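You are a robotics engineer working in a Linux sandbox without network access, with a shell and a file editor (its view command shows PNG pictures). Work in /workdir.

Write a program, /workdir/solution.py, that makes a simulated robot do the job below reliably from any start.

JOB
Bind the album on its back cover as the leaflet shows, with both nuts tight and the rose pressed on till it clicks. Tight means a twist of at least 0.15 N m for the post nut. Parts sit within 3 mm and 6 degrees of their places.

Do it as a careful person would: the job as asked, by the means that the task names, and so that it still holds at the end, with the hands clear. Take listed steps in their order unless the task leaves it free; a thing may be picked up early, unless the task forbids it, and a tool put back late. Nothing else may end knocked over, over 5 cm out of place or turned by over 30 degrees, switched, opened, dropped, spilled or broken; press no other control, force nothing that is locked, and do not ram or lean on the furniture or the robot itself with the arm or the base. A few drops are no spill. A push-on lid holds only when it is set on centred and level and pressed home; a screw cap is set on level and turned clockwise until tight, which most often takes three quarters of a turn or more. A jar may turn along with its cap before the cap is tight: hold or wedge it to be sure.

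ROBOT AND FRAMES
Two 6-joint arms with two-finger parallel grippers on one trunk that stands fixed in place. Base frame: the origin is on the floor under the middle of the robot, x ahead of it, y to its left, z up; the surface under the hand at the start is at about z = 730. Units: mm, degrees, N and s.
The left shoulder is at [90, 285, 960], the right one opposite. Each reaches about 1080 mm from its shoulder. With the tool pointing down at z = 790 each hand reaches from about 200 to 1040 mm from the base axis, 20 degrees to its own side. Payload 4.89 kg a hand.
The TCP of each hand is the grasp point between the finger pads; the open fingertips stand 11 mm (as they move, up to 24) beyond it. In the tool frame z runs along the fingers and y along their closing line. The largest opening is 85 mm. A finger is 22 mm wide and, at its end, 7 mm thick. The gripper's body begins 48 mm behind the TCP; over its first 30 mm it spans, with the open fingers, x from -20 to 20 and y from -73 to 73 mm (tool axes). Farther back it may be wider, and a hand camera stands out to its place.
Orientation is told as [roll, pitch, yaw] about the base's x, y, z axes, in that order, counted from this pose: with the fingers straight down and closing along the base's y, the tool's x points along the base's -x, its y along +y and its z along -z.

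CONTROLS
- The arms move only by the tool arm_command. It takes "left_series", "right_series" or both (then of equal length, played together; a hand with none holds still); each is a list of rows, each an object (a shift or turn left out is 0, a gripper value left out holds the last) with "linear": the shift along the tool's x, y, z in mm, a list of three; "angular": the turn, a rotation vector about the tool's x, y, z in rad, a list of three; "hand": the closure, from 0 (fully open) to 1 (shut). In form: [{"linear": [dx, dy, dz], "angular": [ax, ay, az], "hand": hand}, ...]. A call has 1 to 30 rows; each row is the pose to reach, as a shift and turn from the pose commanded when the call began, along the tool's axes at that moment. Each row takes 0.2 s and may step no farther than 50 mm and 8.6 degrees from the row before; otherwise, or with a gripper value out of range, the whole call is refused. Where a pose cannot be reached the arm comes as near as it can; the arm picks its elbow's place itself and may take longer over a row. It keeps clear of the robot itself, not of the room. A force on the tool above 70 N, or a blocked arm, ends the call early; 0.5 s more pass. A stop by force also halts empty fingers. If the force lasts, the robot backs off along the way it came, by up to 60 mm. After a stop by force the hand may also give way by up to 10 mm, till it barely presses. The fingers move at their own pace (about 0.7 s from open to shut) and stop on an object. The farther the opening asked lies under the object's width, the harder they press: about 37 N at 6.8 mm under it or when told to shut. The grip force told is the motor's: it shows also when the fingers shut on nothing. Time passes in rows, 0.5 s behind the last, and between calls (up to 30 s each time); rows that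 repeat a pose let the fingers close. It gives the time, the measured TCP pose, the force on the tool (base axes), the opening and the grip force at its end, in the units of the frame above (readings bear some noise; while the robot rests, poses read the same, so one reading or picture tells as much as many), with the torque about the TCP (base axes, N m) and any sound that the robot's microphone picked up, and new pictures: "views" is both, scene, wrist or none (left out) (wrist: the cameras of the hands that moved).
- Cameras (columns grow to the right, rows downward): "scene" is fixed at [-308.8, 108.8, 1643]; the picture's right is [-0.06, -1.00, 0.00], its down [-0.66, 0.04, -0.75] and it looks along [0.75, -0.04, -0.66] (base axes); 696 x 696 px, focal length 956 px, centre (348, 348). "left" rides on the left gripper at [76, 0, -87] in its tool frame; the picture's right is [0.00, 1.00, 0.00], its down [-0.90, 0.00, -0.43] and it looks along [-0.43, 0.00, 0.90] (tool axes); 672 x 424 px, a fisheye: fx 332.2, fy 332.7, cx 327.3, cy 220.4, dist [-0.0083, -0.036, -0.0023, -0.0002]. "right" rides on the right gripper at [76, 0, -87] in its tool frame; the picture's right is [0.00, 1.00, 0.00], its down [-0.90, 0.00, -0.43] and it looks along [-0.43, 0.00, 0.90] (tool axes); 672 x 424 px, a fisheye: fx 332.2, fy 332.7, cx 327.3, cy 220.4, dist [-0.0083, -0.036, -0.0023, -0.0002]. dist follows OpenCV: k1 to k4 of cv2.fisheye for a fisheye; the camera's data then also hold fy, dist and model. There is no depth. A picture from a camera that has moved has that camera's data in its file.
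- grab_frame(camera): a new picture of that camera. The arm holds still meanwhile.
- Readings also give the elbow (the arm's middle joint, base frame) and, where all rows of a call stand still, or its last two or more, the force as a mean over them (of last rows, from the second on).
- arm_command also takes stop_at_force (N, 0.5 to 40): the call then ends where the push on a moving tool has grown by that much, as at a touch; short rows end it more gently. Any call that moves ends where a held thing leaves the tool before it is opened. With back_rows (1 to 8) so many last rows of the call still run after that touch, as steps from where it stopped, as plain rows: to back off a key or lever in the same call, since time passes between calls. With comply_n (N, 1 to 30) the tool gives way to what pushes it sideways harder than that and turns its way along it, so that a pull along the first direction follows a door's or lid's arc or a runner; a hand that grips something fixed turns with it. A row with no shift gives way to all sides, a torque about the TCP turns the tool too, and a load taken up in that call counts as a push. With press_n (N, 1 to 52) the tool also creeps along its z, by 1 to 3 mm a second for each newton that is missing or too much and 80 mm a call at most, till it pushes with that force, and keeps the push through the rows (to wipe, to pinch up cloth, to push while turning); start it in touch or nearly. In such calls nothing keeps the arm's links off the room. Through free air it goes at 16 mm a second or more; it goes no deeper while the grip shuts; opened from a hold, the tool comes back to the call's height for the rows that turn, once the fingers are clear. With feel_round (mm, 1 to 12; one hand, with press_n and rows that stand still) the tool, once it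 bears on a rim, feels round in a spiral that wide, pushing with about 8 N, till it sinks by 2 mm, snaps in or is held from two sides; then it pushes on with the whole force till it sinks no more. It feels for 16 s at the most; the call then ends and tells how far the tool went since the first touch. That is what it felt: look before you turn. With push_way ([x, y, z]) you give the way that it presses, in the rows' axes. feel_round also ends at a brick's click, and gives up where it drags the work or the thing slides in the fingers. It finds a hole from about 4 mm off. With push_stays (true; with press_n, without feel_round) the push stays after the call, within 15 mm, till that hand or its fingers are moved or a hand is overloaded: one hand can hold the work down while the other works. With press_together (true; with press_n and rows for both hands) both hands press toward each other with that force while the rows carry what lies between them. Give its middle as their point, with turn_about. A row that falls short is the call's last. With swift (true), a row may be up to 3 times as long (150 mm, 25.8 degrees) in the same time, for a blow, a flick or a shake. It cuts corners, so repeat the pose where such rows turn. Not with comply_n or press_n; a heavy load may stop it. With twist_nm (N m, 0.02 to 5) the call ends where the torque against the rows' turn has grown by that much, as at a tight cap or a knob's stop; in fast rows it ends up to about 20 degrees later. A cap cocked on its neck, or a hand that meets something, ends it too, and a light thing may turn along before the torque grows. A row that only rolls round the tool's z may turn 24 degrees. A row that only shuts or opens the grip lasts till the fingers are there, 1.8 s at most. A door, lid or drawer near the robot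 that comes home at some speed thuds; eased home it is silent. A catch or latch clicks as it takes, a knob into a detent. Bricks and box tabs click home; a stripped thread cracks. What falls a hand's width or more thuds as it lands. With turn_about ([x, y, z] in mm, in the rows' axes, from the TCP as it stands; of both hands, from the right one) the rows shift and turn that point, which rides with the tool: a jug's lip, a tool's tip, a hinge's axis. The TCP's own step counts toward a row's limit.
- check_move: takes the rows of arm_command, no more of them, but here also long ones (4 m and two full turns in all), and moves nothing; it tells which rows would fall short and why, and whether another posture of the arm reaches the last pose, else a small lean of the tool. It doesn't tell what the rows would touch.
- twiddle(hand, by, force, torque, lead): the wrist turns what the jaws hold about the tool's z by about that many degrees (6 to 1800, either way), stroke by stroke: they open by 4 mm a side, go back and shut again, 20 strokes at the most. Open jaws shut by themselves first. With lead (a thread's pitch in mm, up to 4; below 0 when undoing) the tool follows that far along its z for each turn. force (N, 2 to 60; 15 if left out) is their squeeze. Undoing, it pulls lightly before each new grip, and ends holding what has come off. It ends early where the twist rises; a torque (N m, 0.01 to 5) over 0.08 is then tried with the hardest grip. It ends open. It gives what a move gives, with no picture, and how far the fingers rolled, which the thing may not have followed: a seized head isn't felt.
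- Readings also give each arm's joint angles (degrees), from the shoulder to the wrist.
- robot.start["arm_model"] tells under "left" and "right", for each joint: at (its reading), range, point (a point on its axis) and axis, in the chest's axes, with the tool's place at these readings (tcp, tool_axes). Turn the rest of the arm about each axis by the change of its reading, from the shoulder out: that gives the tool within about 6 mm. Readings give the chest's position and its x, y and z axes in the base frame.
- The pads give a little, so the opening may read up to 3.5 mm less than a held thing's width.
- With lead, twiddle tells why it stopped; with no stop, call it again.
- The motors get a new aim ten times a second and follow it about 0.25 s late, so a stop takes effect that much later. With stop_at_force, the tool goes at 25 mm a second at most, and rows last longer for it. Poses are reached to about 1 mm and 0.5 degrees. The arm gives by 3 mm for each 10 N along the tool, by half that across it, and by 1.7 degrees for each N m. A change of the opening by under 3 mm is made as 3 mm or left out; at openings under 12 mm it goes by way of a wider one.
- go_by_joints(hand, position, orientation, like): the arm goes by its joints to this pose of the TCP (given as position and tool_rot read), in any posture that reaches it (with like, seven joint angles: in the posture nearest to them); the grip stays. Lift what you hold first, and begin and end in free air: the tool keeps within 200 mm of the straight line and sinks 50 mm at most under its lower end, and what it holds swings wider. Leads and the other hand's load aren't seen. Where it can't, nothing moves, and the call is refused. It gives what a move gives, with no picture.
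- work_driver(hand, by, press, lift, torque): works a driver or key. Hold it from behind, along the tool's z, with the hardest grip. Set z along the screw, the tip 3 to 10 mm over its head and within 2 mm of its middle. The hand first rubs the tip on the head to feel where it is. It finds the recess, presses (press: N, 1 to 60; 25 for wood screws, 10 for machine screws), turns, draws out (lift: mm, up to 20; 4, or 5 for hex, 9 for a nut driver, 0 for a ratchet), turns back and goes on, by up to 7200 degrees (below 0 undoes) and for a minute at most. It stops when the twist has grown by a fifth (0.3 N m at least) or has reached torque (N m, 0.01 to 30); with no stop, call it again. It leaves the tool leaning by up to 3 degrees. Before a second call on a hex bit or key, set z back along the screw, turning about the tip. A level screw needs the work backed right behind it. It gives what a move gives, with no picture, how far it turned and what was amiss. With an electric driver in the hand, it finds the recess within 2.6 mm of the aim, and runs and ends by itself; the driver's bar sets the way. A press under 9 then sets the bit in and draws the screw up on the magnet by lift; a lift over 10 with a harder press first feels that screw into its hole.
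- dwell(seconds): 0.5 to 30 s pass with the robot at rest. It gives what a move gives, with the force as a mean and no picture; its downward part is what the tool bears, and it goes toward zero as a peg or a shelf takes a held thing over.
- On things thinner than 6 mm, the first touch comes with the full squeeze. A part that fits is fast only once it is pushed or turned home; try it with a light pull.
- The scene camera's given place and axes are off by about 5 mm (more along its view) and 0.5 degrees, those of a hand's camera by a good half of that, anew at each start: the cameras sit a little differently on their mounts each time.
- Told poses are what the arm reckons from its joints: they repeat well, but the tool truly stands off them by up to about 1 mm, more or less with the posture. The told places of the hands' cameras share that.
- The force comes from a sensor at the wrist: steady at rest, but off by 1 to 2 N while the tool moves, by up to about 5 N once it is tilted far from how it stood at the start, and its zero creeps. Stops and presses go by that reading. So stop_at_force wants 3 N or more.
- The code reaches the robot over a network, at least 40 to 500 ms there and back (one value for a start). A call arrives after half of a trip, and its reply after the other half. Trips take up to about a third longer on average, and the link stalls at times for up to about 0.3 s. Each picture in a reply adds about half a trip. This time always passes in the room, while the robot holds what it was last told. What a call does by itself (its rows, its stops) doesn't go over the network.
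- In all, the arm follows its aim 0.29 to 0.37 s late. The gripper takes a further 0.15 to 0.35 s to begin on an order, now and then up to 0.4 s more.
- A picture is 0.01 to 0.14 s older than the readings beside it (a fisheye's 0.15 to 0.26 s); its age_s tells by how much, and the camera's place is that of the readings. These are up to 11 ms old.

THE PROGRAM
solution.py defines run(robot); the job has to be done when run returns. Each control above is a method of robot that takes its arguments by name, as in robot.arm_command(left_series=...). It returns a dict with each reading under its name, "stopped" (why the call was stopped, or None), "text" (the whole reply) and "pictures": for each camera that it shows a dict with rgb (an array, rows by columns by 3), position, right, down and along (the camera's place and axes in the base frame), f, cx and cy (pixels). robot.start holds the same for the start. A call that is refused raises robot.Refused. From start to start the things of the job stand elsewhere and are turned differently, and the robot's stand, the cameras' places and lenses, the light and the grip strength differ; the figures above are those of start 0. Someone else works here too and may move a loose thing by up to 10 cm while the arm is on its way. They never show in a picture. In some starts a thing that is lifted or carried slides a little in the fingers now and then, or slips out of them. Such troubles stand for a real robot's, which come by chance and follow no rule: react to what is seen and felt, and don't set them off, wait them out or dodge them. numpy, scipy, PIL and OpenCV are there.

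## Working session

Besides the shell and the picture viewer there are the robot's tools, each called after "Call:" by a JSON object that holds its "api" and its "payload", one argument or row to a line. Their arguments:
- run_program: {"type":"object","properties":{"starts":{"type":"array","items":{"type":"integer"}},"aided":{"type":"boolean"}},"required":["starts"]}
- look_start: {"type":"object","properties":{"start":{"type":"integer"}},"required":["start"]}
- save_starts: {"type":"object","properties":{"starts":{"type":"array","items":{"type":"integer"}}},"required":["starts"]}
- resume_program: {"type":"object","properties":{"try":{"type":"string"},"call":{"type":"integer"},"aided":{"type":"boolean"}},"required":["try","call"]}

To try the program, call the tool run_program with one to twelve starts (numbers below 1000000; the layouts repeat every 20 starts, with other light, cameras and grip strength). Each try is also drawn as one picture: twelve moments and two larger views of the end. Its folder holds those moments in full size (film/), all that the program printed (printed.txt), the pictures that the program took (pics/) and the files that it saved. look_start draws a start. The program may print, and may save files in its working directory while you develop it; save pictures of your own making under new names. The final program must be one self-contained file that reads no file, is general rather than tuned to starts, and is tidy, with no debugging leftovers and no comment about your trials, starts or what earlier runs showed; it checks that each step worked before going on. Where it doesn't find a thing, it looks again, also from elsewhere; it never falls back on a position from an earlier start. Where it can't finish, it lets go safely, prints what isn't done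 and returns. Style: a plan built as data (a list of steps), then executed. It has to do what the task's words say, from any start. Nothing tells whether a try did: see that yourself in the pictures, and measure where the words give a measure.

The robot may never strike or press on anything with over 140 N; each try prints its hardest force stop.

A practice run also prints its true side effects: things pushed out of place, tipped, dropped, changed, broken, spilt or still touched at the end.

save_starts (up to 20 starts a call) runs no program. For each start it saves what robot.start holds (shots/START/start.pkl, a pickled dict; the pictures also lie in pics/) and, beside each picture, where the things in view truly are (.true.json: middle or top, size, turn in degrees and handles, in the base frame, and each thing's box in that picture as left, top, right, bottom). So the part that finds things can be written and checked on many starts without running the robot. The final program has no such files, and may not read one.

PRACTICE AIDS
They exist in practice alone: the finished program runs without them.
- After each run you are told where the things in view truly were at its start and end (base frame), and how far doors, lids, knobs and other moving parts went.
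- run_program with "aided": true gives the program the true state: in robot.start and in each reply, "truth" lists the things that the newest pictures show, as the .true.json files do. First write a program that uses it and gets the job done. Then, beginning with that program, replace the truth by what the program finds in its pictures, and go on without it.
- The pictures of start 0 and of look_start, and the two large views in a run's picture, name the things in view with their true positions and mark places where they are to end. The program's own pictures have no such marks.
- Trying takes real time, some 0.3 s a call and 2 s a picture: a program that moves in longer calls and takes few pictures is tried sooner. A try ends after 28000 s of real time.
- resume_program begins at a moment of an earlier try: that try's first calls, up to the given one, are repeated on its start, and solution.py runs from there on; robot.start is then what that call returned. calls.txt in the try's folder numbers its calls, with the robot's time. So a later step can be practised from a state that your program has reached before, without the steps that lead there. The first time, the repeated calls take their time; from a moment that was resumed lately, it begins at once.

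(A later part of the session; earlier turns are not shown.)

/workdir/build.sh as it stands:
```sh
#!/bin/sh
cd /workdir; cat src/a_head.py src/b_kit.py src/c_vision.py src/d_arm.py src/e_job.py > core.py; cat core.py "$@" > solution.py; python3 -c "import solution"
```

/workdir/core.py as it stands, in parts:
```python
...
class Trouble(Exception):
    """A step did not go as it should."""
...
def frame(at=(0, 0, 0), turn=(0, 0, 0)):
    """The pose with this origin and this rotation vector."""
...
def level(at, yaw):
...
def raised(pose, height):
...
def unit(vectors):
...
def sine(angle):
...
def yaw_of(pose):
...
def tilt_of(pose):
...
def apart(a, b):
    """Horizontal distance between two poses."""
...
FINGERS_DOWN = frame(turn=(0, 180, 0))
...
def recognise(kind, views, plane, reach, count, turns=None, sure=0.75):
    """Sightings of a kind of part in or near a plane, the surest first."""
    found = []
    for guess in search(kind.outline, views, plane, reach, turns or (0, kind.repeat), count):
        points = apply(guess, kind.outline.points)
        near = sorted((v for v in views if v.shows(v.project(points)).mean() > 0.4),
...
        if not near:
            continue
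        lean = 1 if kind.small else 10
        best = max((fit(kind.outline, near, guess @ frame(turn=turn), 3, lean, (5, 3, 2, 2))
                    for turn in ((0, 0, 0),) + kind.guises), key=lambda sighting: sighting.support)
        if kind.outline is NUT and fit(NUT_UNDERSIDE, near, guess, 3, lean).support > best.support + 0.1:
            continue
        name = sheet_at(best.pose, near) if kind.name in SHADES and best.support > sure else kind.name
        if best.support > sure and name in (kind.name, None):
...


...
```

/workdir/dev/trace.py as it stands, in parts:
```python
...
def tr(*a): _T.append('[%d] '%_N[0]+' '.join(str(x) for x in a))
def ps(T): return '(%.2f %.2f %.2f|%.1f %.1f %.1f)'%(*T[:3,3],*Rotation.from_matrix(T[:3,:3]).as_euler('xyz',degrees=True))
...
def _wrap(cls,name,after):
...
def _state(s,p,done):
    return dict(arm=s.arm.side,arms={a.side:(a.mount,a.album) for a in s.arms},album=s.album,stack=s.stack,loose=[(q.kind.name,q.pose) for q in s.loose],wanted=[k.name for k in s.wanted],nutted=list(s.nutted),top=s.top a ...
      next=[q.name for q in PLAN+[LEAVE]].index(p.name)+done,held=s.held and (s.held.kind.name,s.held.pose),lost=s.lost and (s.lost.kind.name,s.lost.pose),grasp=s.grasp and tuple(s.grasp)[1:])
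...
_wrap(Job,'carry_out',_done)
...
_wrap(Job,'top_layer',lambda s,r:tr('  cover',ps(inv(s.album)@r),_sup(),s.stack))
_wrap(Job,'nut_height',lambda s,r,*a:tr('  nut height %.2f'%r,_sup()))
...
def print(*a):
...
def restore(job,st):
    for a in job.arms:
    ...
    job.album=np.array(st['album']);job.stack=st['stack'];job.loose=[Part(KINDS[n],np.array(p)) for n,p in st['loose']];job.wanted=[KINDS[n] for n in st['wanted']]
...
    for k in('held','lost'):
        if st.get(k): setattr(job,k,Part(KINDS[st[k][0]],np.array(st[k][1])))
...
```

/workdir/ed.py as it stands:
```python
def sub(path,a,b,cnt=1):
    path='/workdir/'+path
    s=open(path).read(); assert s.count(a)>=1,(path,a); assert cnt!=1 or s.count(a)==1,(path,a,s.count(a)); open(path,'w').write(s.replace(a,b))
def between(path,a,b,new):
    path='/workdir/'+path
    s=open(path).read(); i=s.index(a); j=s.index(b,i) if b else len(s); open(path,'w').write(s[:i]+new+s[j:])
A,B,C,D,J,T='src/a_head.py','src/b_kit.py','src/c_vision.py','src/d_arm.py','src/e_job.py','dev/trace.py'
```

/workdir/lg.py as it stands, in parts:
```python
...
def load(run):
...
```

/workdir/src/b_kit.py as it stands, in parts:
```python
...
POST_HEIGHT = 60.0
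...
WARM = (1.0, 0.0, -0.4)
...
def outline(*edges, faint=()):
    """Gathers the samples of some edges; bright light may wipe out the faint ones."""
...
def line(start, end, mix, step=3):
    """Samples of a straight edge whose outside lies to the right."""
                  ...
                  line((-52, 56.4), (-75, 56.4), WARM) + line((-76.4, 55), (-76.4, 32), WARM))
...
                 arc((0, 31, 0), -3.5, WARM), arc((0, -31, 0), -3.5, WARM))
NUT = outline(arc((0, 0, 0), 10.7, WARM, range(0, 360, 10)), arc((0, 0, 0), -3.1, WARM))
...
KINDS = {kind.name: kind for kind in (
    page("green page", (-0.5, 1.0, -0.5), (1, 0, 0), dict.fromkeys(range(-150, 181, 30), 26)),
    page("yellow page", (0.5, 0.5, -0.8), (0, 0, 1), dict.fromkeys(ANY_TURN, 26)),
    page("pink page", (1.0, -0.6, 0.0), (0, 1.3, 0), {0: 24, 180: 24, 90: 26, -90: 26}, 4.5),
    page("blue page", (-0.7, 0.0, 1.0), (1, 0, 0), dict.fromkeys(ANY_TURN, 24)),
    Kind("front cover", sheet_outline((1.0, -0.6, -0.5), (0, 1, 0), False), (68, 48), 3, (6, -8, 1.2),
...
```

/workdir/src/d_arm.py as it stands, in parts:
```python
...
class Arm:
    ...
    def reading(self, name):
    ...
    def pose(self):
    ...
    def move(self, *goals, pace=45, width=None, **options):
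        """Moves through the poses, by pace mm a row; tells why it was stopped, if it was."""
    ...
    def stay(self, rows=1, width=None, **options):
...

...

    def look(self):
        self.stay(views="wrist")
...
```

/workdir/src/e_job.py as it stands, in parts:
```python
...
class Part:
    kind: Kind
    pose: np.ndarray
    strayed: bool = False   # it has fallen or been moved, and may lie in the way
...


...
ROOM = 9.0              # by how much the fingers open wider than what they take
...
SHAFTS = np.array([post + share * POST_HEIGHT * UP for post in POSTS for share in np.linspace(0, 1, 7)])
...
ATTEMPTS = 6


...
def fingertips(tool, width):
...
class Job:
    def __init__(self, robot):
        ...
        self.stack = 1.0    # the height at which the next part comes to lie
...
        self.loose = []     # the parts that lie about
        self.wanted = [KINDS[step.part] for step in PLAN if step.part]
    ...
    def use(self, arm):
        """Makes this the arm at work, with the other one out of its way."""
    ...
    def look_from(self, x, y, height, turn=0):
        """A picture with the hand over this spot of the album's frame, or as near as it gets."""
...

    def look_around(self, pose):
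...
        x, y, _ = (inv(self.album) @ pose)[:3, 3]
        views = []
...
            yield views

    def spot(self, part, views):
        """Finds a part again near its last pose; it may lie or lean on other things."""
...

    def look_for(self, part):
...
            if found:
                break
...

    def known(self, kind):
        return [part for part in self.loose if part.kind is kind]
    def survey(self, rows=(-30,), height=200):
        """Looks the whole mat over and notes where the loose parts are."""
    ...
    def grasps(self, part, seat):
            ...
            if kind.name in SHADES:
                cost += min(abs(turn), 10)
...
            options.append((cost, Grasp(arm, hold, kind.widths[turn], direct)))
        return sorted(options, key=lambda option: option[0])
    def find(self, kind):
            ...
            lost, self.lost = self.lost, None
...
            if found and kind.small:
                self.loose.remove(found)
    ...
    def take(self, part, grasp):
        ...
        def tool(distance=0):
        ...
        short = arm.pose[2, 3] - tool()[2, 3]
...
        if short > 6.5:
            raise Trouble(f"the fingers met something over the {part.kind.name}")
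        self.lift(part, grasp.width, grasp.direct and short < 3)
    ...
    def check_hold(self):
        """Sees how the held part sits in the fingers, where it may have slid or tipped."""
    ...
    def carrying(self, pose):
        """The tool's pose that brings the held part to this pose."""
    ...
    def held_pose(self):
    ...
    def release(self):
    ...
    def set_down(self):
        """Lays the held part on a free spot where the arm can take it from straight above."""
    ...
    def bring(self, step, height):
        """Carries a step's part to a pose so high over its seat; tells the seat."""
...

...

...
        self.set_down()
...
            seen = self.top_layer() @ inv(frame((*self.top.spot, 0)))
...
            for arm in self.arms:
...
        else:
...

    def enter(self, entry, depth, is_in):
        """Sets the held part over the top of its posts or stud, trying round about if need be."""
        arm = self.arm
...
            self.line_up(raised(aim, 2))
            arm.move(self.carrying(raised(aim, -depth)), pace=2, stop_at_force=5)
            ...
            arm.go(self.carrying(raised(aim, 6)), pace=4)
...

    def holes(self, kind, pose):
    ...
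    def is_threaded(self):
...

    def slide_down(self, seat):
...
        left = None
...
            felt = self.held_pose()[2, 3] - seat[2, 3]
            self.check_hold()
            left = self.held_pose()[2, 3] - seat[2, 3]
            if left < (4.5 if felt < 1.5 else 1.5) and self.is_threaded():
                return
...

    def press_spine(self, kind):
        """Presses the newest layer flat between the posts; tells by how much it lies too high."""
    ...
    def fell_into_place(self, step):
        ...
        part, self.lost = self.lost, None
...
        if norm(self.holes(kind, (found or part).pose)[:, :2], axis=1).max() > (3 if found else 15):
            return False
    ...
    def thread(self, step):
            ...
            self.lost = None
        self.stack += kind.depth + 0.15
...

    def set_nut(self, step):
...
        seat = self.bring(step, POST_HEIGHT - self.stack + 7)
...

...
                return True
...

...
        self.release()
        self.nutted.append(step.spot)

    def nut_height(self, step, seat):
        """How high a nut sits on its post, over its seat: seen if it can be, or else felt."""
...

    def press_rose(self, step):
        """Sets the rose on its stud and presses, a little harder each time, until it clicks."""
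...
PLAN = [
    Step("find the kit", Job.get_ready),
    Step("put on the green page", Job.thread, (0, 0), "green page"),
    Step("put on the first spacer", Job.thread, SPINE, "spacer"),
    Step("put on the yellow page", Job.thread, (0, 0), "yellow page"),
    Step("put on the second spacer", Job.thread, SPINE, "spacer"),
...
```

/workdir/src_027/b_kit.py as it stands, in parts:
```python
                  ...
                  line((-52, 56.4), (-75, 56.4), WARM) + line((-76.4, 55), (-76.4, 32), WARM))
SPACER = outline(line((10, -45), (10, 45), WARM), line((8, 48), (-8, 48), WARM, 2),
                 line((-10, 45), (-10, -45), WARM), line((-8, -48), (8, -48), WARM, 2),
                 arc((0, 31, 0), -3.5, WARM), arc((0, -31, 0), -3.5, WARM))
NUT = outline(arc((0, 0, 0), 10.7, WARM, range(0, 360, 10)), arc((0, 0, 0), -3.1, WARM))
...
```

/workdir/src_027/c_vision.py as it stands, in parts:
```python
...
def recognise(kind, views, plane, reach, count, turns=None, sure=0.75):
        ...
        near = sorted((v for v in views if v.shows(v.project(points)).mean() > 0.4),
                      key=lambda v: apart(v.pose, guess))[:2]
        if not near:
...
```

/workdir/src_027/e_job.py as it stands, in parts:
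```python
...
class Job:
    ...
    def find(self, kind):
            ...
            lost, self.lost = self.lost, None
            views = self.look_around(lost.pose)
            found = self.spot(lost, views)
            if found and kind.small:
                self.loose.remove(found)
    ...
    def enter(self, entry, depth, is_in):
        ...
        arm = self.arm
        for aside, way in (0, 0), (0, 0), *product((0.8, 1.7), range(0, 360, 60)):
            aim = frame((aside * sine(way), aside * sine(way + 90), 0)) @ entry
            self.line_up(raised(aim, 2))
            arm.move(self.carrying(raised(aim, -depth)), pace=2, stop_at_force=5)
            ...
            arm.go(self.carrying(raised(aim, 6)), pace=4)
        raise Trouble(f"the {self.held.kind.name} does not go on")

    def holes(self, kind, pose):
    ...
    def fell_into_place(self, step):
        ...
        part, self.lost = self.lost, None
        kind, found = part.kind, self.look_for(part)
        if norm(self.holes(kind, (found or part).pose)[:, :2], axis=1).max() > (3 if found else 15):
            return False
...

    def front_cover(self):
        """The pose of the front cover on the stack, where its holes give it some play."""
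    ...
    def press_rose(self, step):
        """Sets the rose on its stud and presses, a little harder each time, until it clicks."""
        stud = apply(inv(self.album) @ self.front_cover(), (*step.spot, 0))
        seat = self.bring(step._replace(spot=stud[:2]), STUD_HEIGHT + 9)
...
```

```bash
cd /workdir && cat > /tmp/e.py <<'EOF'
from ed import *
sub(B,'''SPACER = outline(line((10, -45), (10, 45), WARM), line((8, 48), (-8, 48), WARM, 2),
                 line((-10, 45), (-10, -45), WARM), line((-8, -48), (8, -48), WARM, 2),
''','''SPACER = outline(line((10, -45), (10, 45), WARM) + line((8, 48), (-8, 48), WARM, 2),
                 line((-10, 45), (-10, -45), WARM) + line((-8, -48), (8, -48), WARM, 2),
''')
sub(C,'''key=lambda v: apart(v.pose, guess))[:2]''','''key=lambda v: unit(guess[:3, 3] - v.pose[:3, 3]) @ guess[:3, 2])[:2]''')
sub(J,'''and may lie in the way
''','''and may lie in the way
    blocked: tuple = ()     # the spots where the fingers could not get down beside it
''')
sub(J,'''ATTEMPTS = 6
''','''NUDGES = [frame((aside * sine(way), aside * sine(way + 90), 0))
          for aside, way in ((0, 0), (0, 0), *product((0.8, 1.7), (0, 120, 240, 60, 180, 300)))]
ATTEMPTS = 6
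''')
sub(J,'''        self.loose = []     # the parts''','''        self.top = None     # the step that laid the stack's newest layer
        self.loose = []     # the parts''')
between(J,'    def look_around(','    def spot(','''    def look_around(self, pose):
        """Sets of pictures of a place: first from above, then from all sides as well."""
        x, y, _ = (inv(self.album) @ pose)[:3, 3]
        views = []
        for stands in ((0, -110), (0, 40)), ((90, 70), (180, 70), (270, 70)):
            views += [self.look_from(x - back * sine(turn + 90), np.clip(y - back * sine(turn), -200, 100),
                                     170, turn) for turn, back in stands]
            yield views

''')
between(J,'    def look_for(','    def known(','''    def look_for(self, part):
        """Looks for a part around its last pose; tells what was found, and the pictures."""
        for views in self.look_around(part.pose):
            found = self.spot(part, views)
            if found:
                break
        return found, views

''')
sub(J,'''            views = self.look_around(lost.pose)
            found = self.spot(lost, views)
''','''            found, views = self.look_for(lost)
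''')
sub(J,'''        kind, found = part.kind, self.look_for(part)
''','''        kind, (found, _) = part.kind, self.look_for(part)
''')
sub(J,'''                cost += min(abs(turn), 10)
''','''                cost += min(abs(turn), 10)
            for spot in part.blocked:
                cost += 2 * max(0, 15 - norm(tips - spot, axis=1).min())
''')
sub(J,'''        if short > 6.5:
''','''        if short > 3:
            part.blocked += tuple(fingertips(tool(), grasp.width + ROOM))
        if short > 6.5:
''')
sub(J,'''        for aside, way in (0, 0), (0, 0), *product((0.8, 1.7), range(0, 360, 60)):
            aim = frame((aside * sine(way), aside * sine(way + 90), 0)) @ entry
''','''        for aim in NUDGES @ entry:
''')
sub(J,'''        raise Trouble(f"the {self.held.kind.name} does not go on")
''','''        self.start_afresh(f"the {self.held.kind.name} does not go on")
''')
between(J,'    def slide_down(','    def press_spine(','''    def slide_down(self, seat):
        """Lowers the held part along the posts, trying round about wherever it catches."""
        left = None
        for aim in NUDGES @ seat:
            if left is not None:
                self.arm.move(self.carrying(raised(aim, left + 3)))
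            self.arm.move(self.carrying(raised(aim, -1)), pace=4, stop_at_force=7)
            felt = self.held_pose()[2, 3] - seat[2, 3]
            self.check_hold()
            left = self.held_pose()[2, 3] - seat[2, 3]
            if left < (4.5 if felt < 1.5 else 1.5) and self.is_threaded():
                return
        self.start_afresh(f"the {self.held.kind.name} sticks on the posts")

''')
sub(J,'''        self.stack += kind.depth + 0.15
''','''        self.stack += kind.depth + 0.15
        self.top = step
''')
between(J,'    def set_nut(','    def nut_height(','''    def set_nut(self, step):
        """Sets a nut over the plain tip of its post, where the thread catches it."""
        seat = self.bring(step, POST_HEIGHT - self.stack + 7)
        arm, entry = self.arm, raised(seat, POST_HEIGHT - self.stack)
        weight = arm.load()

        def is_caught():
            """A nut that has not plainly sunk is tried with a light pull."""
            if self.held_pose()[2, 3] < entry[2, 3] - 2.7:
                return True
            resting = arm.pose
            arm.move(raised(resting, 3.5), pace=1)
            pull = arm.load() - weight
            arm.move(resting, pace=1)
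            return pull > 1.3

        self.enter(entry, 8, is_caught)
        self.release()
        self.nutted.append(step.spot)

''')
between(J,'    def front_cover(','    def press_rose(','')
sub(J,'self.front_cover()','self.top_layer()')
sub(J,'''    def enter(self''','''    def top_layer(self):
        """The pose of the stack's newest layer, to which its holes give some play."""
        kind, (x, y) = KINDS[self.top.part], self.top.spot
        views = [self.look_from(x + ahead, y, self.stack + 95) for ahead in (25, 80)]
        seat = self.album @ frame((x, y, self.stack))
        for sighting in recognise(kind, views, seat, (12, 12), 2, (-4, 5), sure=0.42):
            return sighting.pose
        raise Trouble(f"the {kind.name} is not seen on the stack")

    def start_afresh(self, why):
        """Gives up a fit: lays the part aside and finds the posts anew, in case they have shifted."""
        self.set_down()
        if self.top:
            seen = self.top_layer() @ inv(frame((*self.top.spot, self.stack)))
            shift = level((*seen[:2, 3], self.album[2, 3]), yaw_of(seen)) @ inv(self.album)
            for arm in self.arms:
                if arm.album is not None:
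                    arm.album = shift @ arm.album
        else:
            self.arm.album = None
        self.use(self.arm)
        raise Trouble(why)

    def enter(self''')
sub(J,'''inv(frame((*self.top.spot, self.stack)))''','''inv(frame((*self.top.spot, 0)))''')
sub(D,'''    def look(self):''','''    def load(self):
        """The downward force on the resting tool."""
        self.stay(rows=6)
        return -self.reading("wrist_force")[2]

    def look(self):''')
sub(T,"_wrap(Job,'front_cover'","_wrap(Arm,'load',lambda s,r:tr('  load',r))\n_wrap(Job,'top_layer'")
sub(T,"nutted=list(s.nutted),","nutted=list(s.nutted),top=s.top and PLAN.index(s.top),")
sub(T,"    job.nutted=st.get('nutted',[])\n","    job.nutted=st.get('nutted',[]); job.top=PLAN[min(9,st['next']-1)] if st['next']>1 else None\n")
EOF
./py /tmp/e.py; ./build.sh dev/trace.py dev/drop.py; cat > /tmp/p.py <<'EOF'
from lg import *
import time
def job(e,name):
    j=Job.__new__(Job); j.album=e['album'];j.stack=e['stack'];j.loose=[];j.wanted=[KINDS[name]];j.nutted=[]; return j
L=load('030_start0')
for e in L:
    if 402<e['n']<437: print(e['n'],ps(inv(e['album'])@e['view'].pose))
for ns in ((405,407),range(405,437)):
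    V=[e for e in L if e['n'] in ns]; j=job(V[0],'front cover'); t=time.time()
    r=j.spot(Part(KINDS['front cover'],j.album),[e['view'] for e in V]); print(r and ps(inv(j.album)@r.pose),time.time()-t)
L=load('030_start5'); V=[e['view'] for e in L if e['n'] in (242,245)]
p=frame((377.12,-582.56,764.21),Rotation.from_euler('xyz',(18.4,-2.5,-81.7),degrees=True).as_rotvec(degrees=True))
print([(ps(s.pose),s.support) for s in recognise(KINDS['spacer'],V,p,(12,12),2,(-8,9))])
EOF
./py /tmp/p.py; ls dev
```

```text
403 (-79.53 0.53 262.22|154.6 -0.5 90.2)
405 (-2.87 -8.02 257.02|154.6 -0.5 90.1)
407 (-120.01 0.80 255.16|154.2 -0.2 90.1)
409 (-1.05 -77.07 286.04|154.4 -0.2 90.2)
411 (-2.49 -54.45 285.44|154.4 -0.2 90.1)
413 (-29.35 -29.47 286.76|154.7 -0.5 90.1)
415 (-199.13 -27.97 287.25|154.7 -0.1 90.1)
417 (-369.79 -29.09 285.10|154.3 -0.4 90.0)
419 (21.11 -163.19 236.12|154.6 -0.4 90.4)
421 (20.90 -156.63 235.92|154.6 -0.4 89.9)
423 (-30.04 -148.58 236.33|154.4 -0.1 90.2)
425 (-200.11 -148.68 235.49|154.3 -0.1 90.2)
427 (-369.29 -148.95 236.86|154.7 -0.5 90.2)
429 (-0.39 -4.69 237.16|154.7 -0.5 90.2)
431 (-9.15 28.22 235.29|154.3 -0.1 90.2)
433 (-29.53 72.45 236.67|154.5 -0.2 89.9)
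435 (-199.45 70.80 235.47|154.5 -0.2 89.9)
None 10.19614553451538
(3.17 -63.68 30.49|42.0 0.0 5.5) 8.723829984664917
[('(376.93 -582.44 764.64|18.0 1.3 -80.5)', np.float64(0.8232758620689655))]
base0.py
col.pkl
drop.py
e1.py
e2.py
e3.py
e4.py
e5.py
e6.py
e7.py
e8.py
go_on.py
rose.pkl
state.py
t1.py
t2.py
t3.py
t4.py
t5.py
t6.py
t7.py
trace.py
u1.py
u10.py
u11.py
u2.py
u3.py
u4.py
u5.py
u6.py
u7.py
u8.py
u9.py
v0.py
x1.py
x2.py
x3.py
x4.py
x5.py
```

```bash
cd /workdir && cat > dev/reg.py <<'EOF'
from lg import *
import glob,re
from multiprocessing import Pool
def one(f):
    run=f.split('/')[-2]; line=[l for l in open(f) if '] survey' in l][0]; n=int(line[1:line.index(']')])
    old=[(m[0],np.array([float(x) for x in m[1].split()])) for m in re.findall(r'(\w{3})\((.*?)\|',line)]
    V=[e for e in load(run) if e['n']<=n][-5:]
    j=Job.__new__(Job); j.album=V[0]['album'];j.stack=1;j.loose=[];j.wanted=[KINDS[s.part] for s in PLAN if s.part];j.nutted=[]
    it=iter(V); j.look_from=lambda *a:next(it)['view']; j.survey()
    bad=[p.kind.name+ps(p.pose) for p in j.loose if not any(k==p.kind.name[:3] and norm(q[:2]-p.pose[:2,3])<3 for k,q in old)]
    return run,len(old),len(j.loose),bad
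fs=[f for f in sorted(glob.glob('/workdir/runs/0*/trace.txt')) if f.split('/')[-2][:3] in('015','022','030')]
for r in Pool(4).map(one,fs):
    if r[3] or r[2]!=12: print(r)
print(len(fs))
EOF
./py dev/reg.py; cat > dev/shift.py <<'EOF'
_c2=Job.carry_out; _RS=[]
def _shifted(s,p):
    if s.arm and not _RS: _RS.append(np.random.default_rng(int(abs(s.arm.mount[:3,3].sum())*1000)))
    k=PLAN.index(p) if p in PLAN else 0
    if k in (1,3,4,7,10):
        way=_RS[0].uniform(0,360); far=4.5 if k in(1,3,10) else 1.3
        for a in s.arms:
            if a.album is not None: a.album=frame((far*sine(way),far*sine(way+90),0))@a.album
        s.album=s.arm.album; tr('TEST SHIFT',far,way)
    return _c2(s,p)
Job.carry_out=_shifted
_b2=Job.bring
def _bring(s,step,h):
    r=_b2(s,step,h)
    return raised(r,-3) if step is PLAN[11] else r
Job.bring=_bring
EOF
./build.sh dev/trace.py dev/shift.py
```

```text
multiprocessing.pool.RemoteTraceback: 
"""
Traceback (most recent call last):
  File "/workdir/dev/reg.py", line 5, in one
    run=f.split('/')[-2]; line=[l for l in open(f) if '] survey' in l][0]; n=int(line[1:line.index(']')])
                               ~~~~~~~~~~~~~~~~~~~~~~~~~~~~~~~~~~~~~~~^^^
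IndexError: list index out of range
"""

The above exception was the direct cause of the following exception:

Traceback (most recent call last):
  File "/workdir/dev/reg.py", line 13, in <module>
    for r in Pool(4).map(one,fs):
             ~~~~~~~~~~~^^^^^^^^
IndexError: list index out of range
```

Call:
{"api": "run_program", "payload": {
  "starts": [1,6,13],
  "aided": true
}}

```text
start 1: the program ran to its end; ended at 2228 s after 1223 calls; force stops 0; side effects: none; picture: runs/031_start1/film.png
truly, at the start (base frame, mm): green album page middle [549.0, 337.0, 742.0], turned 141.0 degrees; spine spacer middle [710.0, 270.0, 739.0], turned 89.0 degrees; yellow album page middle [877.0, -191.0, 742.0], turned -49.0 degrees; spine spacer middle [878.0, 92.0, 740.0], turned -77.0 degrees; pink album page middle [969.0, -99.0, 742.0], turned -43.0 degrees; spine spacer middle [516.0, 76.0, 740.0], turned 138.0 degrees; blue album page middle [488.0, 198.0, 742.0], turned -48.0 degrees; spine spacer middle [750.0, -125.0, 740.0], turned -39.0 degrees; front cover middle [636.0, -42.0, 742.0], turned -44.0 degrees; post nut middle [414.0, 145.0, 742.0], turned -45.0 degrees; post nut middle [453.0, 115.0, 742.0], turned -32.0 degrees; cover rose middle [755.0, -206.0, 745.0], turned 116.0 degrees; album project board middle [707.0, 28.0, 735.0], turned -45.0 degrees; back cover middle [728.0, 49.0, 767.0], turned -45.0 degrees
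truly, at the end (base frame, mm): green album page middle [729.0, 49.0, 746.0], turned -45.0 degrees; spine spacer middle [688.0, 89.0, 770.0], turned 135.0 degrees; yellow album page middle [729.0, 49.0, 757.0], turned -45.0 degrees; spine spacer middle [689.0, 90.0, 781.0], turned -45.0 degrees; pink album page middle [729.0, 49.0, 768.0], turned -45.0 degrees; spine spacer middle [690.0, 89.0, 758.0], turned 135.0 degrees; blue album page middle [730.0, 49.0, 780.0], turned -44.0 degrees; spine spacer middle [689.0, 89.0, 747.0], turned -45.0 degrees; front cover middle [729.0, 49.0, 792.0], turned -45.0 degrees; post nut middle [711.0, 111.0, 795.0], turned -56.0 degrees; post nut middle [667.0, 67.0, 795.0], turned -70.0 degrees; cover rose middle [780.0, 35.0, 798.0], turned -44.0 degrees
[166] put on the green page: the green page does not go on
[346] put on the yellow page: the yellow page does not go on
[562] put on the third spacer: the spacer does not go on
[968] screw on the first nut: the nut does not go on
[1192] press on the rose: the rose does not go on
[1220] The album is bound.

start 6: the program ran to its end; ended at 1704 s after 899 calls; force stops 0; side effects: none; picture: runs/031_start6/film.png
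truly, at the start (base frame, mm): green album page middle [530.0, -181.0, 742.0], turned -113.0 degrees; spine spacer middle [500.0, -380.0, 740.0], turned -86.0 degrees; yellow album page middle [385.0, -805.0, 742.0], turned -94.0 degrees; spine spacer middle [585.0, -532.0, 740.0], turned -65.0 degrees; pink album page middle [515.0, -805.0, 742.0], turned -88.0 degrees; spine spacer middle [279.0, -346.0, 740.0], turned -176.0 degrees; blue album page middle [385.0, -255.0, 742.0], turned -93.0 degrees; spine spacer middle [360.0, -680.0, 740.0], turned -84.0 degrees; front cover middle [320.0, -530.0, 742.0], turned -89.0 degrees; post nut middle [295.0, -240.0, 742.0], turned -90.0 degrees; post nut middle [285.0, -183.0, 742.0], turned -118.0 degrees; cover rose middle [269.0, -830.0, 745.0], turned 114.0 degrees; folded yellow t-shirt middle [455.0, -1055.0, 761.0], turned -89.0 degrees; folded yellow t-shirt middle [465.0, -1050.0, 740.0], turned -91.0 degrees
truly, at the end (base frame, mm): green album page middle [451.0, -529.0, 746.0], turned -90.0 degrees; spine spacer middle [452.0, -472.0, 747.0], turned -90.0 degrees; yellow album page middle [452.0, -529.0, 757.0], turned -90.0 degrees; spine spacer middle [452.0, -473.0, 758.0], turned -89.0 degrees; pink album page middle [453.0, -530.0, 768.0], turned -89.0 degrees; spine spacer middle [452.0, -472.0, 781.0], turned -90.0 degrees; blue album page middle [451.0, -531.0, 780.0], turned -90.0 degrees; spine spacer middle [452.0, -473.0, 770.0], turned -89.0 degrees; front cover middle [451.0, -529.0, 792.0], turned -90.0 degrees; post nut middle [420.0, -473.0, 795.0], turned -162.0 degrees; post nut middle [482.0, -473.0, 795.0], turned 172.0 degrees; cover rose middle [478.0, -575.0, 798.0], turned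 -90.0 degrees; back cover middle [452.0, -530.0, 767.0], turned -90.0 degrees; album project board middle [421.0, -530.0, 735.0], turned -90.0 degrees; album leaflet middle [778.0, -441.0, 863.0], turned -81.0 degrees
[154] put on the green page: the green page does not go on
[320] put on the yellow page: the yellow page does not go on
[491] put on the blue page: the blue page has left the hand
[797] screw on the first nut: the nut does not go on
[897] The album is bound.

start 13: the program ran to its end; ended at 2172 s after 1002 calls; force stops 0; side effects: none; picture: runs/031_start13/film.png
truly, at the start (base frame, mm): green album page middle [574.0, 314.0, 742.0], turned -33.0 degrees; spine spacer middle [658.0, 191.0, 740.0], turned -41.0 degrees; yellow album page middle [877.0, -191.0, 742.0], turned -49.0 degrees; spine spacer middle [887.0, -12.0, 740.0], turned 126.0 degrees; pink album page middle [992.0, -101.0, 742.0], turned 117.0 degrees; spine spacer middle [519.0, 85.0, 740.0], turned -48.0 degrees; blue album page middle [488.0, 198.0, 742.0], turned -48.0 degrees; spine spacer middle [771.0, -120.0, 740.0], turned -39.0 degrees; front cover middle [623.0, -39.0, 742.0], turned 45.0 degrees; post nut middle [414.0, 145.0, 742.0], turned -45.0 degrees; post nut middle [366.0, 154.0, 742.0], turned -6.0 degrees; cover rose middle [822.0, -292.0, 745.0], turned -40.0 degrees; album project board middle [707.0, 28.0, 735.0], turned -45.0 degrees; back cover middle [728.0, 49.0, 767.0], turned -45.0 degrees
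truly, at the end (base frame, mm): green album page middle [730.0, 51.0, 746.0], turned -45.0 degrees; spine spacer middle [690.0, 92.0, 770.0], turned -45.0 degrees; yellow album page middle [730.0, 51.0, 757.0], turned -45.0 degrees; spine spacer middle [690.0, 92.0, 781.0], turned 135.0 degrees; pink album page middle [731.0, 52.0, 768.0], turned -45.0 degrees; spine spacer middle [690.0, 91.0, 758.0], turned -45.0 degrees; blue album page middle [731.0, 52.0, 780.0], turned -45.0 degrees; spine spacer middle [690.0, 92.0, 747.0], turned -45.0 degrees; front cover middle [731.0, 53.0, 792.0], turned -44.0 degrees; post nut middle [668.0, 70.0, 795.0], turned -93.0 degrees; post nut middle [712.0, 114.0, 795.0], turned -49.0 degrees; cover rose middle [782.0, 39.0, 798.0], turned -45.0 degrees
[171] put on the green page: the green page does not go on
[355] put on the yellow page: the yellow page does not go on
[582] put on the blue page: the blue page has left the hand
[867] screw on the first nut: the nut does not go on
[1000] The album is bound.
```

```bash
cd /workdir; sed -i "s/in('015','022','030')\]/in('015','022','030') and '] survey' in open(f).read()]/" dev/reg.py; ./py dev/reg.py; for s in 1 6 13; do ./tr 031_start$s 120 | grep -E "SHIFT|cover \(|cal " | cut -c1-80; grep load runs/031_start$s/trace.txt | awk '{printf "%s%s ",$1,$3}'; echo; done; ./w 031_start1 1062 1112 130; ./w 031_start1 1196 1222 130;  ./w 031_start6 478 500 130
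```

```text
29
[18] cal left (727.71 49.91 740.20|0.0 0.0 -45.1) (74.50 -1.85 -83.33|-25.4 -0.1
[37] cal right (727.68 49.92 739.80|0.0 0.0 -44.8) (76.96 0.90 -84.13|-25.2 0.1 
[48] TEST SHIFT 4.5 11.956640156904474
[166] cal right (727.71 50.36 740.00|0.0 0.0 -44.9) (76.42 1.32 -84.41|-25.1 0.0
[227] TEST SHIFT 4.5 343.3961204959996
[346]   cover (-52.59 -2.28 11.60|-0.5 -2.9 0.2) s0.73 12.3
[374] TEST SHIFT 1.3 62.55441635976724
[562]   cover (2.03 -3.82 25.87|0.5 0.4 0.4) s0.92 25.75
[590] TEST SHIFT 1.3 281.17103239018775
[779] TEST SHIFT 4.5 12.6798101844483
[968]   cover (3.65 -4.46 49.07|-0.1 2.2 0.5) s0.98 49.349999999999994
[1044]   cover (-0.36 -0.23 49.38|0.4 0.3 -0.9) s0.65 49.349999999999994
[1192]   cover (-2.17 3.71 49.31|0.0 0.3 -1.2) s0.65 49.349999999999994
[1196]   cover (0.20 0.24 49.11|-0.2 0.4 -0.1) s0.65 49.349999999999994
[791]0.4 [802]1.0 [812]0.5 [825]0.5 [836]1.3 [849]1.4 [860]1.5 [874]1.0 [885]1.0 [898]1.1 [908]1.3 [921]1.2 [932]1.2 [946]1.4 [957]1.1 [980]0.2 [1016]0.9 [1024]3.5 
[18] cal right (450.24 -529.08 739.90|0.0 0.0 -90.0) (76.17 2.09 -86.54|-25.7 0.
[29] TEST SHIFT 4.5 262.66127971943496
[154] cal right (450.77 -528.53 740.00|0.0 0.0 -89.8) (76.64 1.49 -86.32|-25.8 0
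[205] TEST SHIFT 4.5 26.491477026490756
[320]   cover (-52.82 -2.03 10.98|0.1 -3.2 -0.1) s0.84 12.3
[345] TEST SHIFT 1.3 100.90929719643051
[454] TEST SHIFT 1.3 320.3115160979765
[611] TEST SHIFT 4.5 290.8685217755259
[797]   cover (2.74 4.58 47.86|0.2 0.6 0.2) s0.97 49.349999999999994
[875]   cover (-0.22 -0.20 48.76|-0.1 0.1 0.1) s0.60 49.349999999999994
[623]-0.1 [634]0.3 [644]0.3 [657]0.1 [670]0.2 [683]0.4 [694]0.1 [707]0.5 [717]0.5 [730]0.3 [743]0.5 [753]0.6 [763]0.1 [776]0.2 [786]0.1 [809]0.6 [845]0.4 [855]2.8 
[18] cal left (727.63 49.40 740.60|0.0 0.0 -45.2) (74.54 1.96 -84.54|-25.4 0.3 9
[37] cal right (728.14 49.50 740.30|0.0 0.0 -45.1) (76.65 -0.78 -87.46|-25.6 -0.
[48] TEST SHIFT 4.5 265.80978710339696
[171] cal right (728.18 50.36 740.10|0.0 0.0 -45.1) (76.89 -0.94 -87.05|-25.7 -0
[241] TEST SHIFT 4.5 305.9727480759024
[355]   cover (-52.08 0.92 10.37|0.1 -3.8 0.1) s0.79 12.3
[384] TEST SHIFT 1.3 56.482982337576246
[503] TEST SHIFT 1.3 340.2483286893357
[682] TEST SHIFT 4.5 321.0325657748721
[867]   cover (5.19 -0.21 48.50|-0.1 2.1 -0.3) s0.98 49.349999999999994
[974]   cover (-0.46 0.43 49.03|0.5 0.1 1.1) s0.55 49.349999999999994
[694]-0.0 [706]0.5 [716]0.1 [727]0.3 [739]0.3 [752]-0.0 [765]-0.0 [775]0.4 [786]0.2 [799]0.2 [810]0.1 [820]-0.0 [832]0.1 [842]-0.1 [856]-0.6 [879]-0.2 [913]-0.7 [921]-0.8 [931]-0.3 [941]-0.6 [954]2.0 
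== 031_start1
[1062]   >  {saf: 5} [778.1, 31.4, 820.1] [0.3, -0.2, 0.5] [0.01, 0.11, -0.03] 30.4 [' touch']
[1063]   >  {'press_n': 8, 'comply_n': 2} [778.2, 31.7, 820.0] [0.6, -0.7, 8.3] [-0.03, 0.1, -0.02] 30.4 []
[1065]   hold (0.17 0.10 -15.23|0.7 0.7 179.7) s0.91 w 30.4 F [ 0.1 -0.4  3.7] at (46.30 25.09 64.77|0.1 0.5 -0.1)
[1067]   hold (0.18 0.09 -15.24|0.8 0.9 179.8) s0.91 w 30.4 F [ 0.6 -0.1 -0.2] at (45.48 24.12 68.97|-0.1 -0.3 0.2)
[1071]   lined (-0.34 0.23 0.22|-0.4 0.0 0.2)
[1072]   >  {saf: 5} [777.9, 32.4, 820.2] [1.0, -0.7, 1.4] [0.03, 0.21, -0.03] 30.4 [' touch']
[1073]   >  {'press_n': 8, 'comply_n': 2} [778.2, 32.7, 820.1] [0.6, -0.9, 7.5] [0.05, 0.23, -0.03] 30.4 []
[1076]   hold (0.20 0.10 -15.25|0.8 0.9 179.7) s0.89 w 30.4 F [ 0.6 -0.4  2.5] at (45.58 25.20 64.95|0.0 0.1 0.2)
[1078]   hold (0.21 0.09 -15.26|0.8 1.0 179.8) s0.89 w 30.4 F [ 1.  -0.4 -0.5] at (46.29 25.61 70.64|0.0 0.2 -0.2)
[1082]   lined (0.03 -0.39 -0.11|0.0 0.2 -0.2)
[1083]   >  {saf: 5} [777.8, 32.2, 820.4] [0.8, 0.0, 0.5] [-0.02, 0.13, -0.02] 30.4 [' touch']
[1084]   >  {'press_n': 8, 'comply_n': 2} [777.8, 32.0, 820.3] [0.8, 0.5, 8.0] [0.07, 0.1, -0.03] 30.4 []
[1086]   hold (0.25 0.09 -15.27|0.9 1.0 179.7) s0.86 w 30.4 F [ 1.5 -0.4  3.3] at (45.63 25.18 65.13|0.3 0.1 -0.3)
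[1088]   hold (0.24 0.09 -15.28|0.8 1.0 179.7) s0.89 w 30.4 F [1.1 0.3 0. ] at (45.25 25.23 69.02|-0.2 0.0 0.1)
[1089]   lined (-0.07 -0.00 -0.63|-0.2 0.0 0.1)
[1090]   >  {saf: 5} [778.6, 31.6, 820.2] [1.0, 0.2, 1.4] [-0.03, 0.2, -0.01] 30.4 [' touch']
[1091]   >  {'press_n': 8, 'comply_n': 2} [779.1, 31.9, 820.1] [0.4, -0.4, 7.8] [-0.02, 0.25, -0.02] 30.4 []
[1094]   hold (0.23 0.09 -15.29|0.8 1.1 179.6) s0.89 w 30.4 F [1.1 0.2 2.9] at (46.92 25.63 64.91|0.1 -0.0 -0.0)
[1096]   hold (0.25 0.07 -15.30|0.7 1.1 179.6) s0.89 w 30.4 F [ 0.8  0.  -0.4] at (46.82 25.41 70.00|-0.1 0.0 0.0)
[1097]   lined (-0.21 -0.08 0.65|-0.1 0.0 0.0)
[1098]   >  {saf: 5} [777.1, 31.5, 820.3] [1.5, -0.6, 1.6] [0.04, 0.24, -0.03] 30.4 [' touch']
[1099]   >  {'press_n': 8, 'comply_n': 2} [777.3, 31.5, 820.2] [-0.3, -1.0, 8.0] [0.06, 0.25, -0.03] 30.4 []
[1102]   hold (0.24 0.08 -15.31|0.7 1.1 179.6) s0.89 w 30.4 F [ 1.2 -0.3  3.2] at (45.81 24.17 64.99|0.0 0.0 0.0)
[1104]   hold (0.25 0.09 -15.32|0.7 1.2 179.6) s0.91 w 30.4 F [ 0.8  0.  -0.6] at (45.59 23.93 70.28|-0.1 0.1 -0.1)
[1107]   lined (0.23 0.05 -0.27|-0.1 0.1 -0.1)
[1108]   >  {saf: 5} [779.0, 32.0, 820.2] [0.3, -0.4, 1.4] [0.02, 0.12, -0.02] 30.4 [' touch']
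[1109]   >  {'press_n': 8, 'comply_n': 2} [779.2, 32.3, 820.1] [0.9, -0.7, 7.3] [0.02, 0.09, -0.03] 30.4 []
[1111]   hold (0.26 0.08 -15.33|0.7 1.2 179.7) s0.91 w 30.4 F [-0.1 -0.6  4.1] at (46.61 25.92 64.77|0.0 0.1 0.0)
== 031_start1
[1196]   cover (0.20 0.24 49.11|-0.2 0.4 -0.1) s0.65 49.349999999999994
[1197] CHOOSE rose right direct (0.00 0.00 -15.00|0.0 0.0 135.0)
[1199]   follow True (755.80 -205.46 747.50|0.0 -0.0 136.2) s1.00
[1202]   follow True (755.77 -204.67 747.50|0.0 0.0 136.0) s1.00
[1205]   lifted (755.50 -205.10 839.30|-179.7 0.3 -179.1) 29.2
[1206]   hold (0.54 -0.13 -15.21|0.2 -0.3 134.2) s0.90 w 29.2 F [ 1.3  0.1 -0.2] at (200.09 -160.33 84.20|0.2 0.1 -179.9)
[1209]   hold (0.41 -0.17 -15.21|0.6 0.1 134.3) s0.80 w 29.2 F [ 0.4 -0.8  0.5] at (45.47 26.65 74.69|0.6 0.3 0.3)
[1211]   lined (-0.11 -0.24 0.14|-0.1 -0.2 -0.3)
[1212]   >  {saf: 5} [779.4, 35.4, 816.7] [0.9, 0.7, 1.6] [-0.04, 0.21, -0.02] 29.2 [' touch']
[1213]   >  {'press_n': 8, 'comply_n': 2} [779.5, 35.4, 816.3] [-0.3, 1.8, 7.4] [-0.04, 0.23, -0.02] 29.2 []
[1216]   hold (0.43 -0.15 -15.21|0.6 0.2 134.5) s0.92 w 29.2 F [0.5 2.5 3.3] at (45.99 25.74 61.29|0.1 0.0 0.3)
[1217]   >  {'press_n': 10} [779.3, 35.7, 815.3] [-1.7, 1.2, 11.1] [0.08, 0.25, -0.02] 29.2 ['heard: snap']
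[1220] DONE press on the rose t 2218.9
[1220] PRINT The album is bound.
== 031_start6
[478]   >  {saf: 7} [450.5, -527.3, 811.0] [0.5, -0.6, 0.1] [0.07, 0.09, -0.02] 23.9 [' touch']
[479]   hold (-2.20 0.03 -25.60|-0.2 11.3 0.7) s0.82 w 23.9 F [-0.7 -2.6  0.4] at (0.43 0.09 45.53|0.1 4.0 0.1)
[481]   >  {saf: 7} [451.1, -525.0, 805.9] [1.7, -1.6, 2.4] [0.11, 0.2, -0.02] 23.9 [' touch']
[482]   hold (-2.60 0.07 -26.81|-0.1 21.7 0.7) s0.87 w 23.9 F [ 2.5 -3.4  4.5] at (-0.33 0.03 39.40|0.1 10.6 0.1)
[484]   >  {saf: 7} [451.2, -520.3, 806.8] [3.3, -3.4, 2.1] [0.15, 0.34, -0.13] 23.9 [' touch']
[485]   hold (-3.40 0.00 -28.14|0.1 32.5 0.8) s0.86 w 23.9 F [ 0.8 -5.   3.2] at (-0.64 0.21 39.51|-0.1 10.7 0.0)
[487]   >  {saf: 7} [451.4, -515.7, 806.0] [2.7, -0.8, -1.3] [0.01, 0.34, -0.25] 22.3 [' touch']
[488]   hold (-3.57 0.02 -30.60|-0.2 35.8 0.8) s0.83 w 22.3 F [ 2.7 -1.1 -1.2] at (0.59 0.56 38.53|0.2 3.1 0.1)
[489]   >  {} [450.0, -512.3, 808.8] [2.9, -0.2, -0.8] [-0.04, 0.33, -0.29] 0.0 [' the held thing left the tool; 
[490]   >  {saf: 7} [450.6, -512.2, 808.0] [2.7, -0.1, 0.3] [0.02, 0.27, -0.23] 0.0 [' touch']
[491] PRINT put on the blue page: the blue page has left the hand
[497] LOOKFOR blue page (-0.64 -0.35 41.10|-0.1 0.0 0.0) -> (2.81 0.01 35.77|-0.1 0.1 0.0)
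[500]   >  {saf: 5} [451.6, -470.8, 800.7] [0.9, 0.2, 1.5] [-0.03, 0.07, 0.02] 13.9 [' touch']
```

```bash
cd /workdir && cat > /tmp/e.py <<'EOF'
from ed import *
between(J,'NUDGES = [','ATTEMPTS = 6','')
sub(J,'for aim in NUDGES @ entry:','for aim in self.nudged(entry):')
sub(J,'for aim in NUDGES @ seat:','for aim in self.nudged(seat):')
sub(J,'return pull > 1.3','return pull > 1.7')
sub(J,'''    def enter(self''','''    def nudged(self, pose):
        """A pose and then others round about it, as long as the held part sits well in the fingers."""
        for aside, way in (0, 0), (0, 0), *product((0.8, 1.7), (0, 120, 240, 60, 180, 300)):
            if tilt_of(FINGERS_DOWN @ self.grasp.hold) < 20:
                yield frame((aside * sine(way), aside * sine(way + 90), 0)) @ pose

    def enter(self''')
EOF
./py /tmp/e.py; ./build.sh dev/trace.py dev/drop.py; ./w 031_start13 913 958 120 | grep -A1 press_n | grep hold
```

```text
[919]   hold (0.23 0.07 -13.91|-0.1 0.1 -91.4) s0.80 w 21.9 F [-1.9 -0.3  3.6] at (-57.01 -31.22 71.49|-0.2 -0.4 -16.4)
[929]   hold (0.26 0.10 -13.91|-0.4 -0.2 -93.2) s0.71 w 21.9 F [-1.6 -0.8  3.7] at (-57.39 -30.43 71.69|0.2 -0.3 -15.1)
[939]   hold (0.24 0.07 -13.91|-0.5 -0.5 -93.3) s0.78 w 21.9 F [-1.9 -1.   3.5] at (-57.72 -30.17 71.79|-0.3 -0.1 -15.1)
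[952]   hold (0.11 0.18 -13.91|-0.7 -0.9 -96.0) s0.77 w 21.9 F [-2.7 -1.9  3.4] at (-56.87 -32.08 67.09|-0.4 -0.4 -17.4)
```

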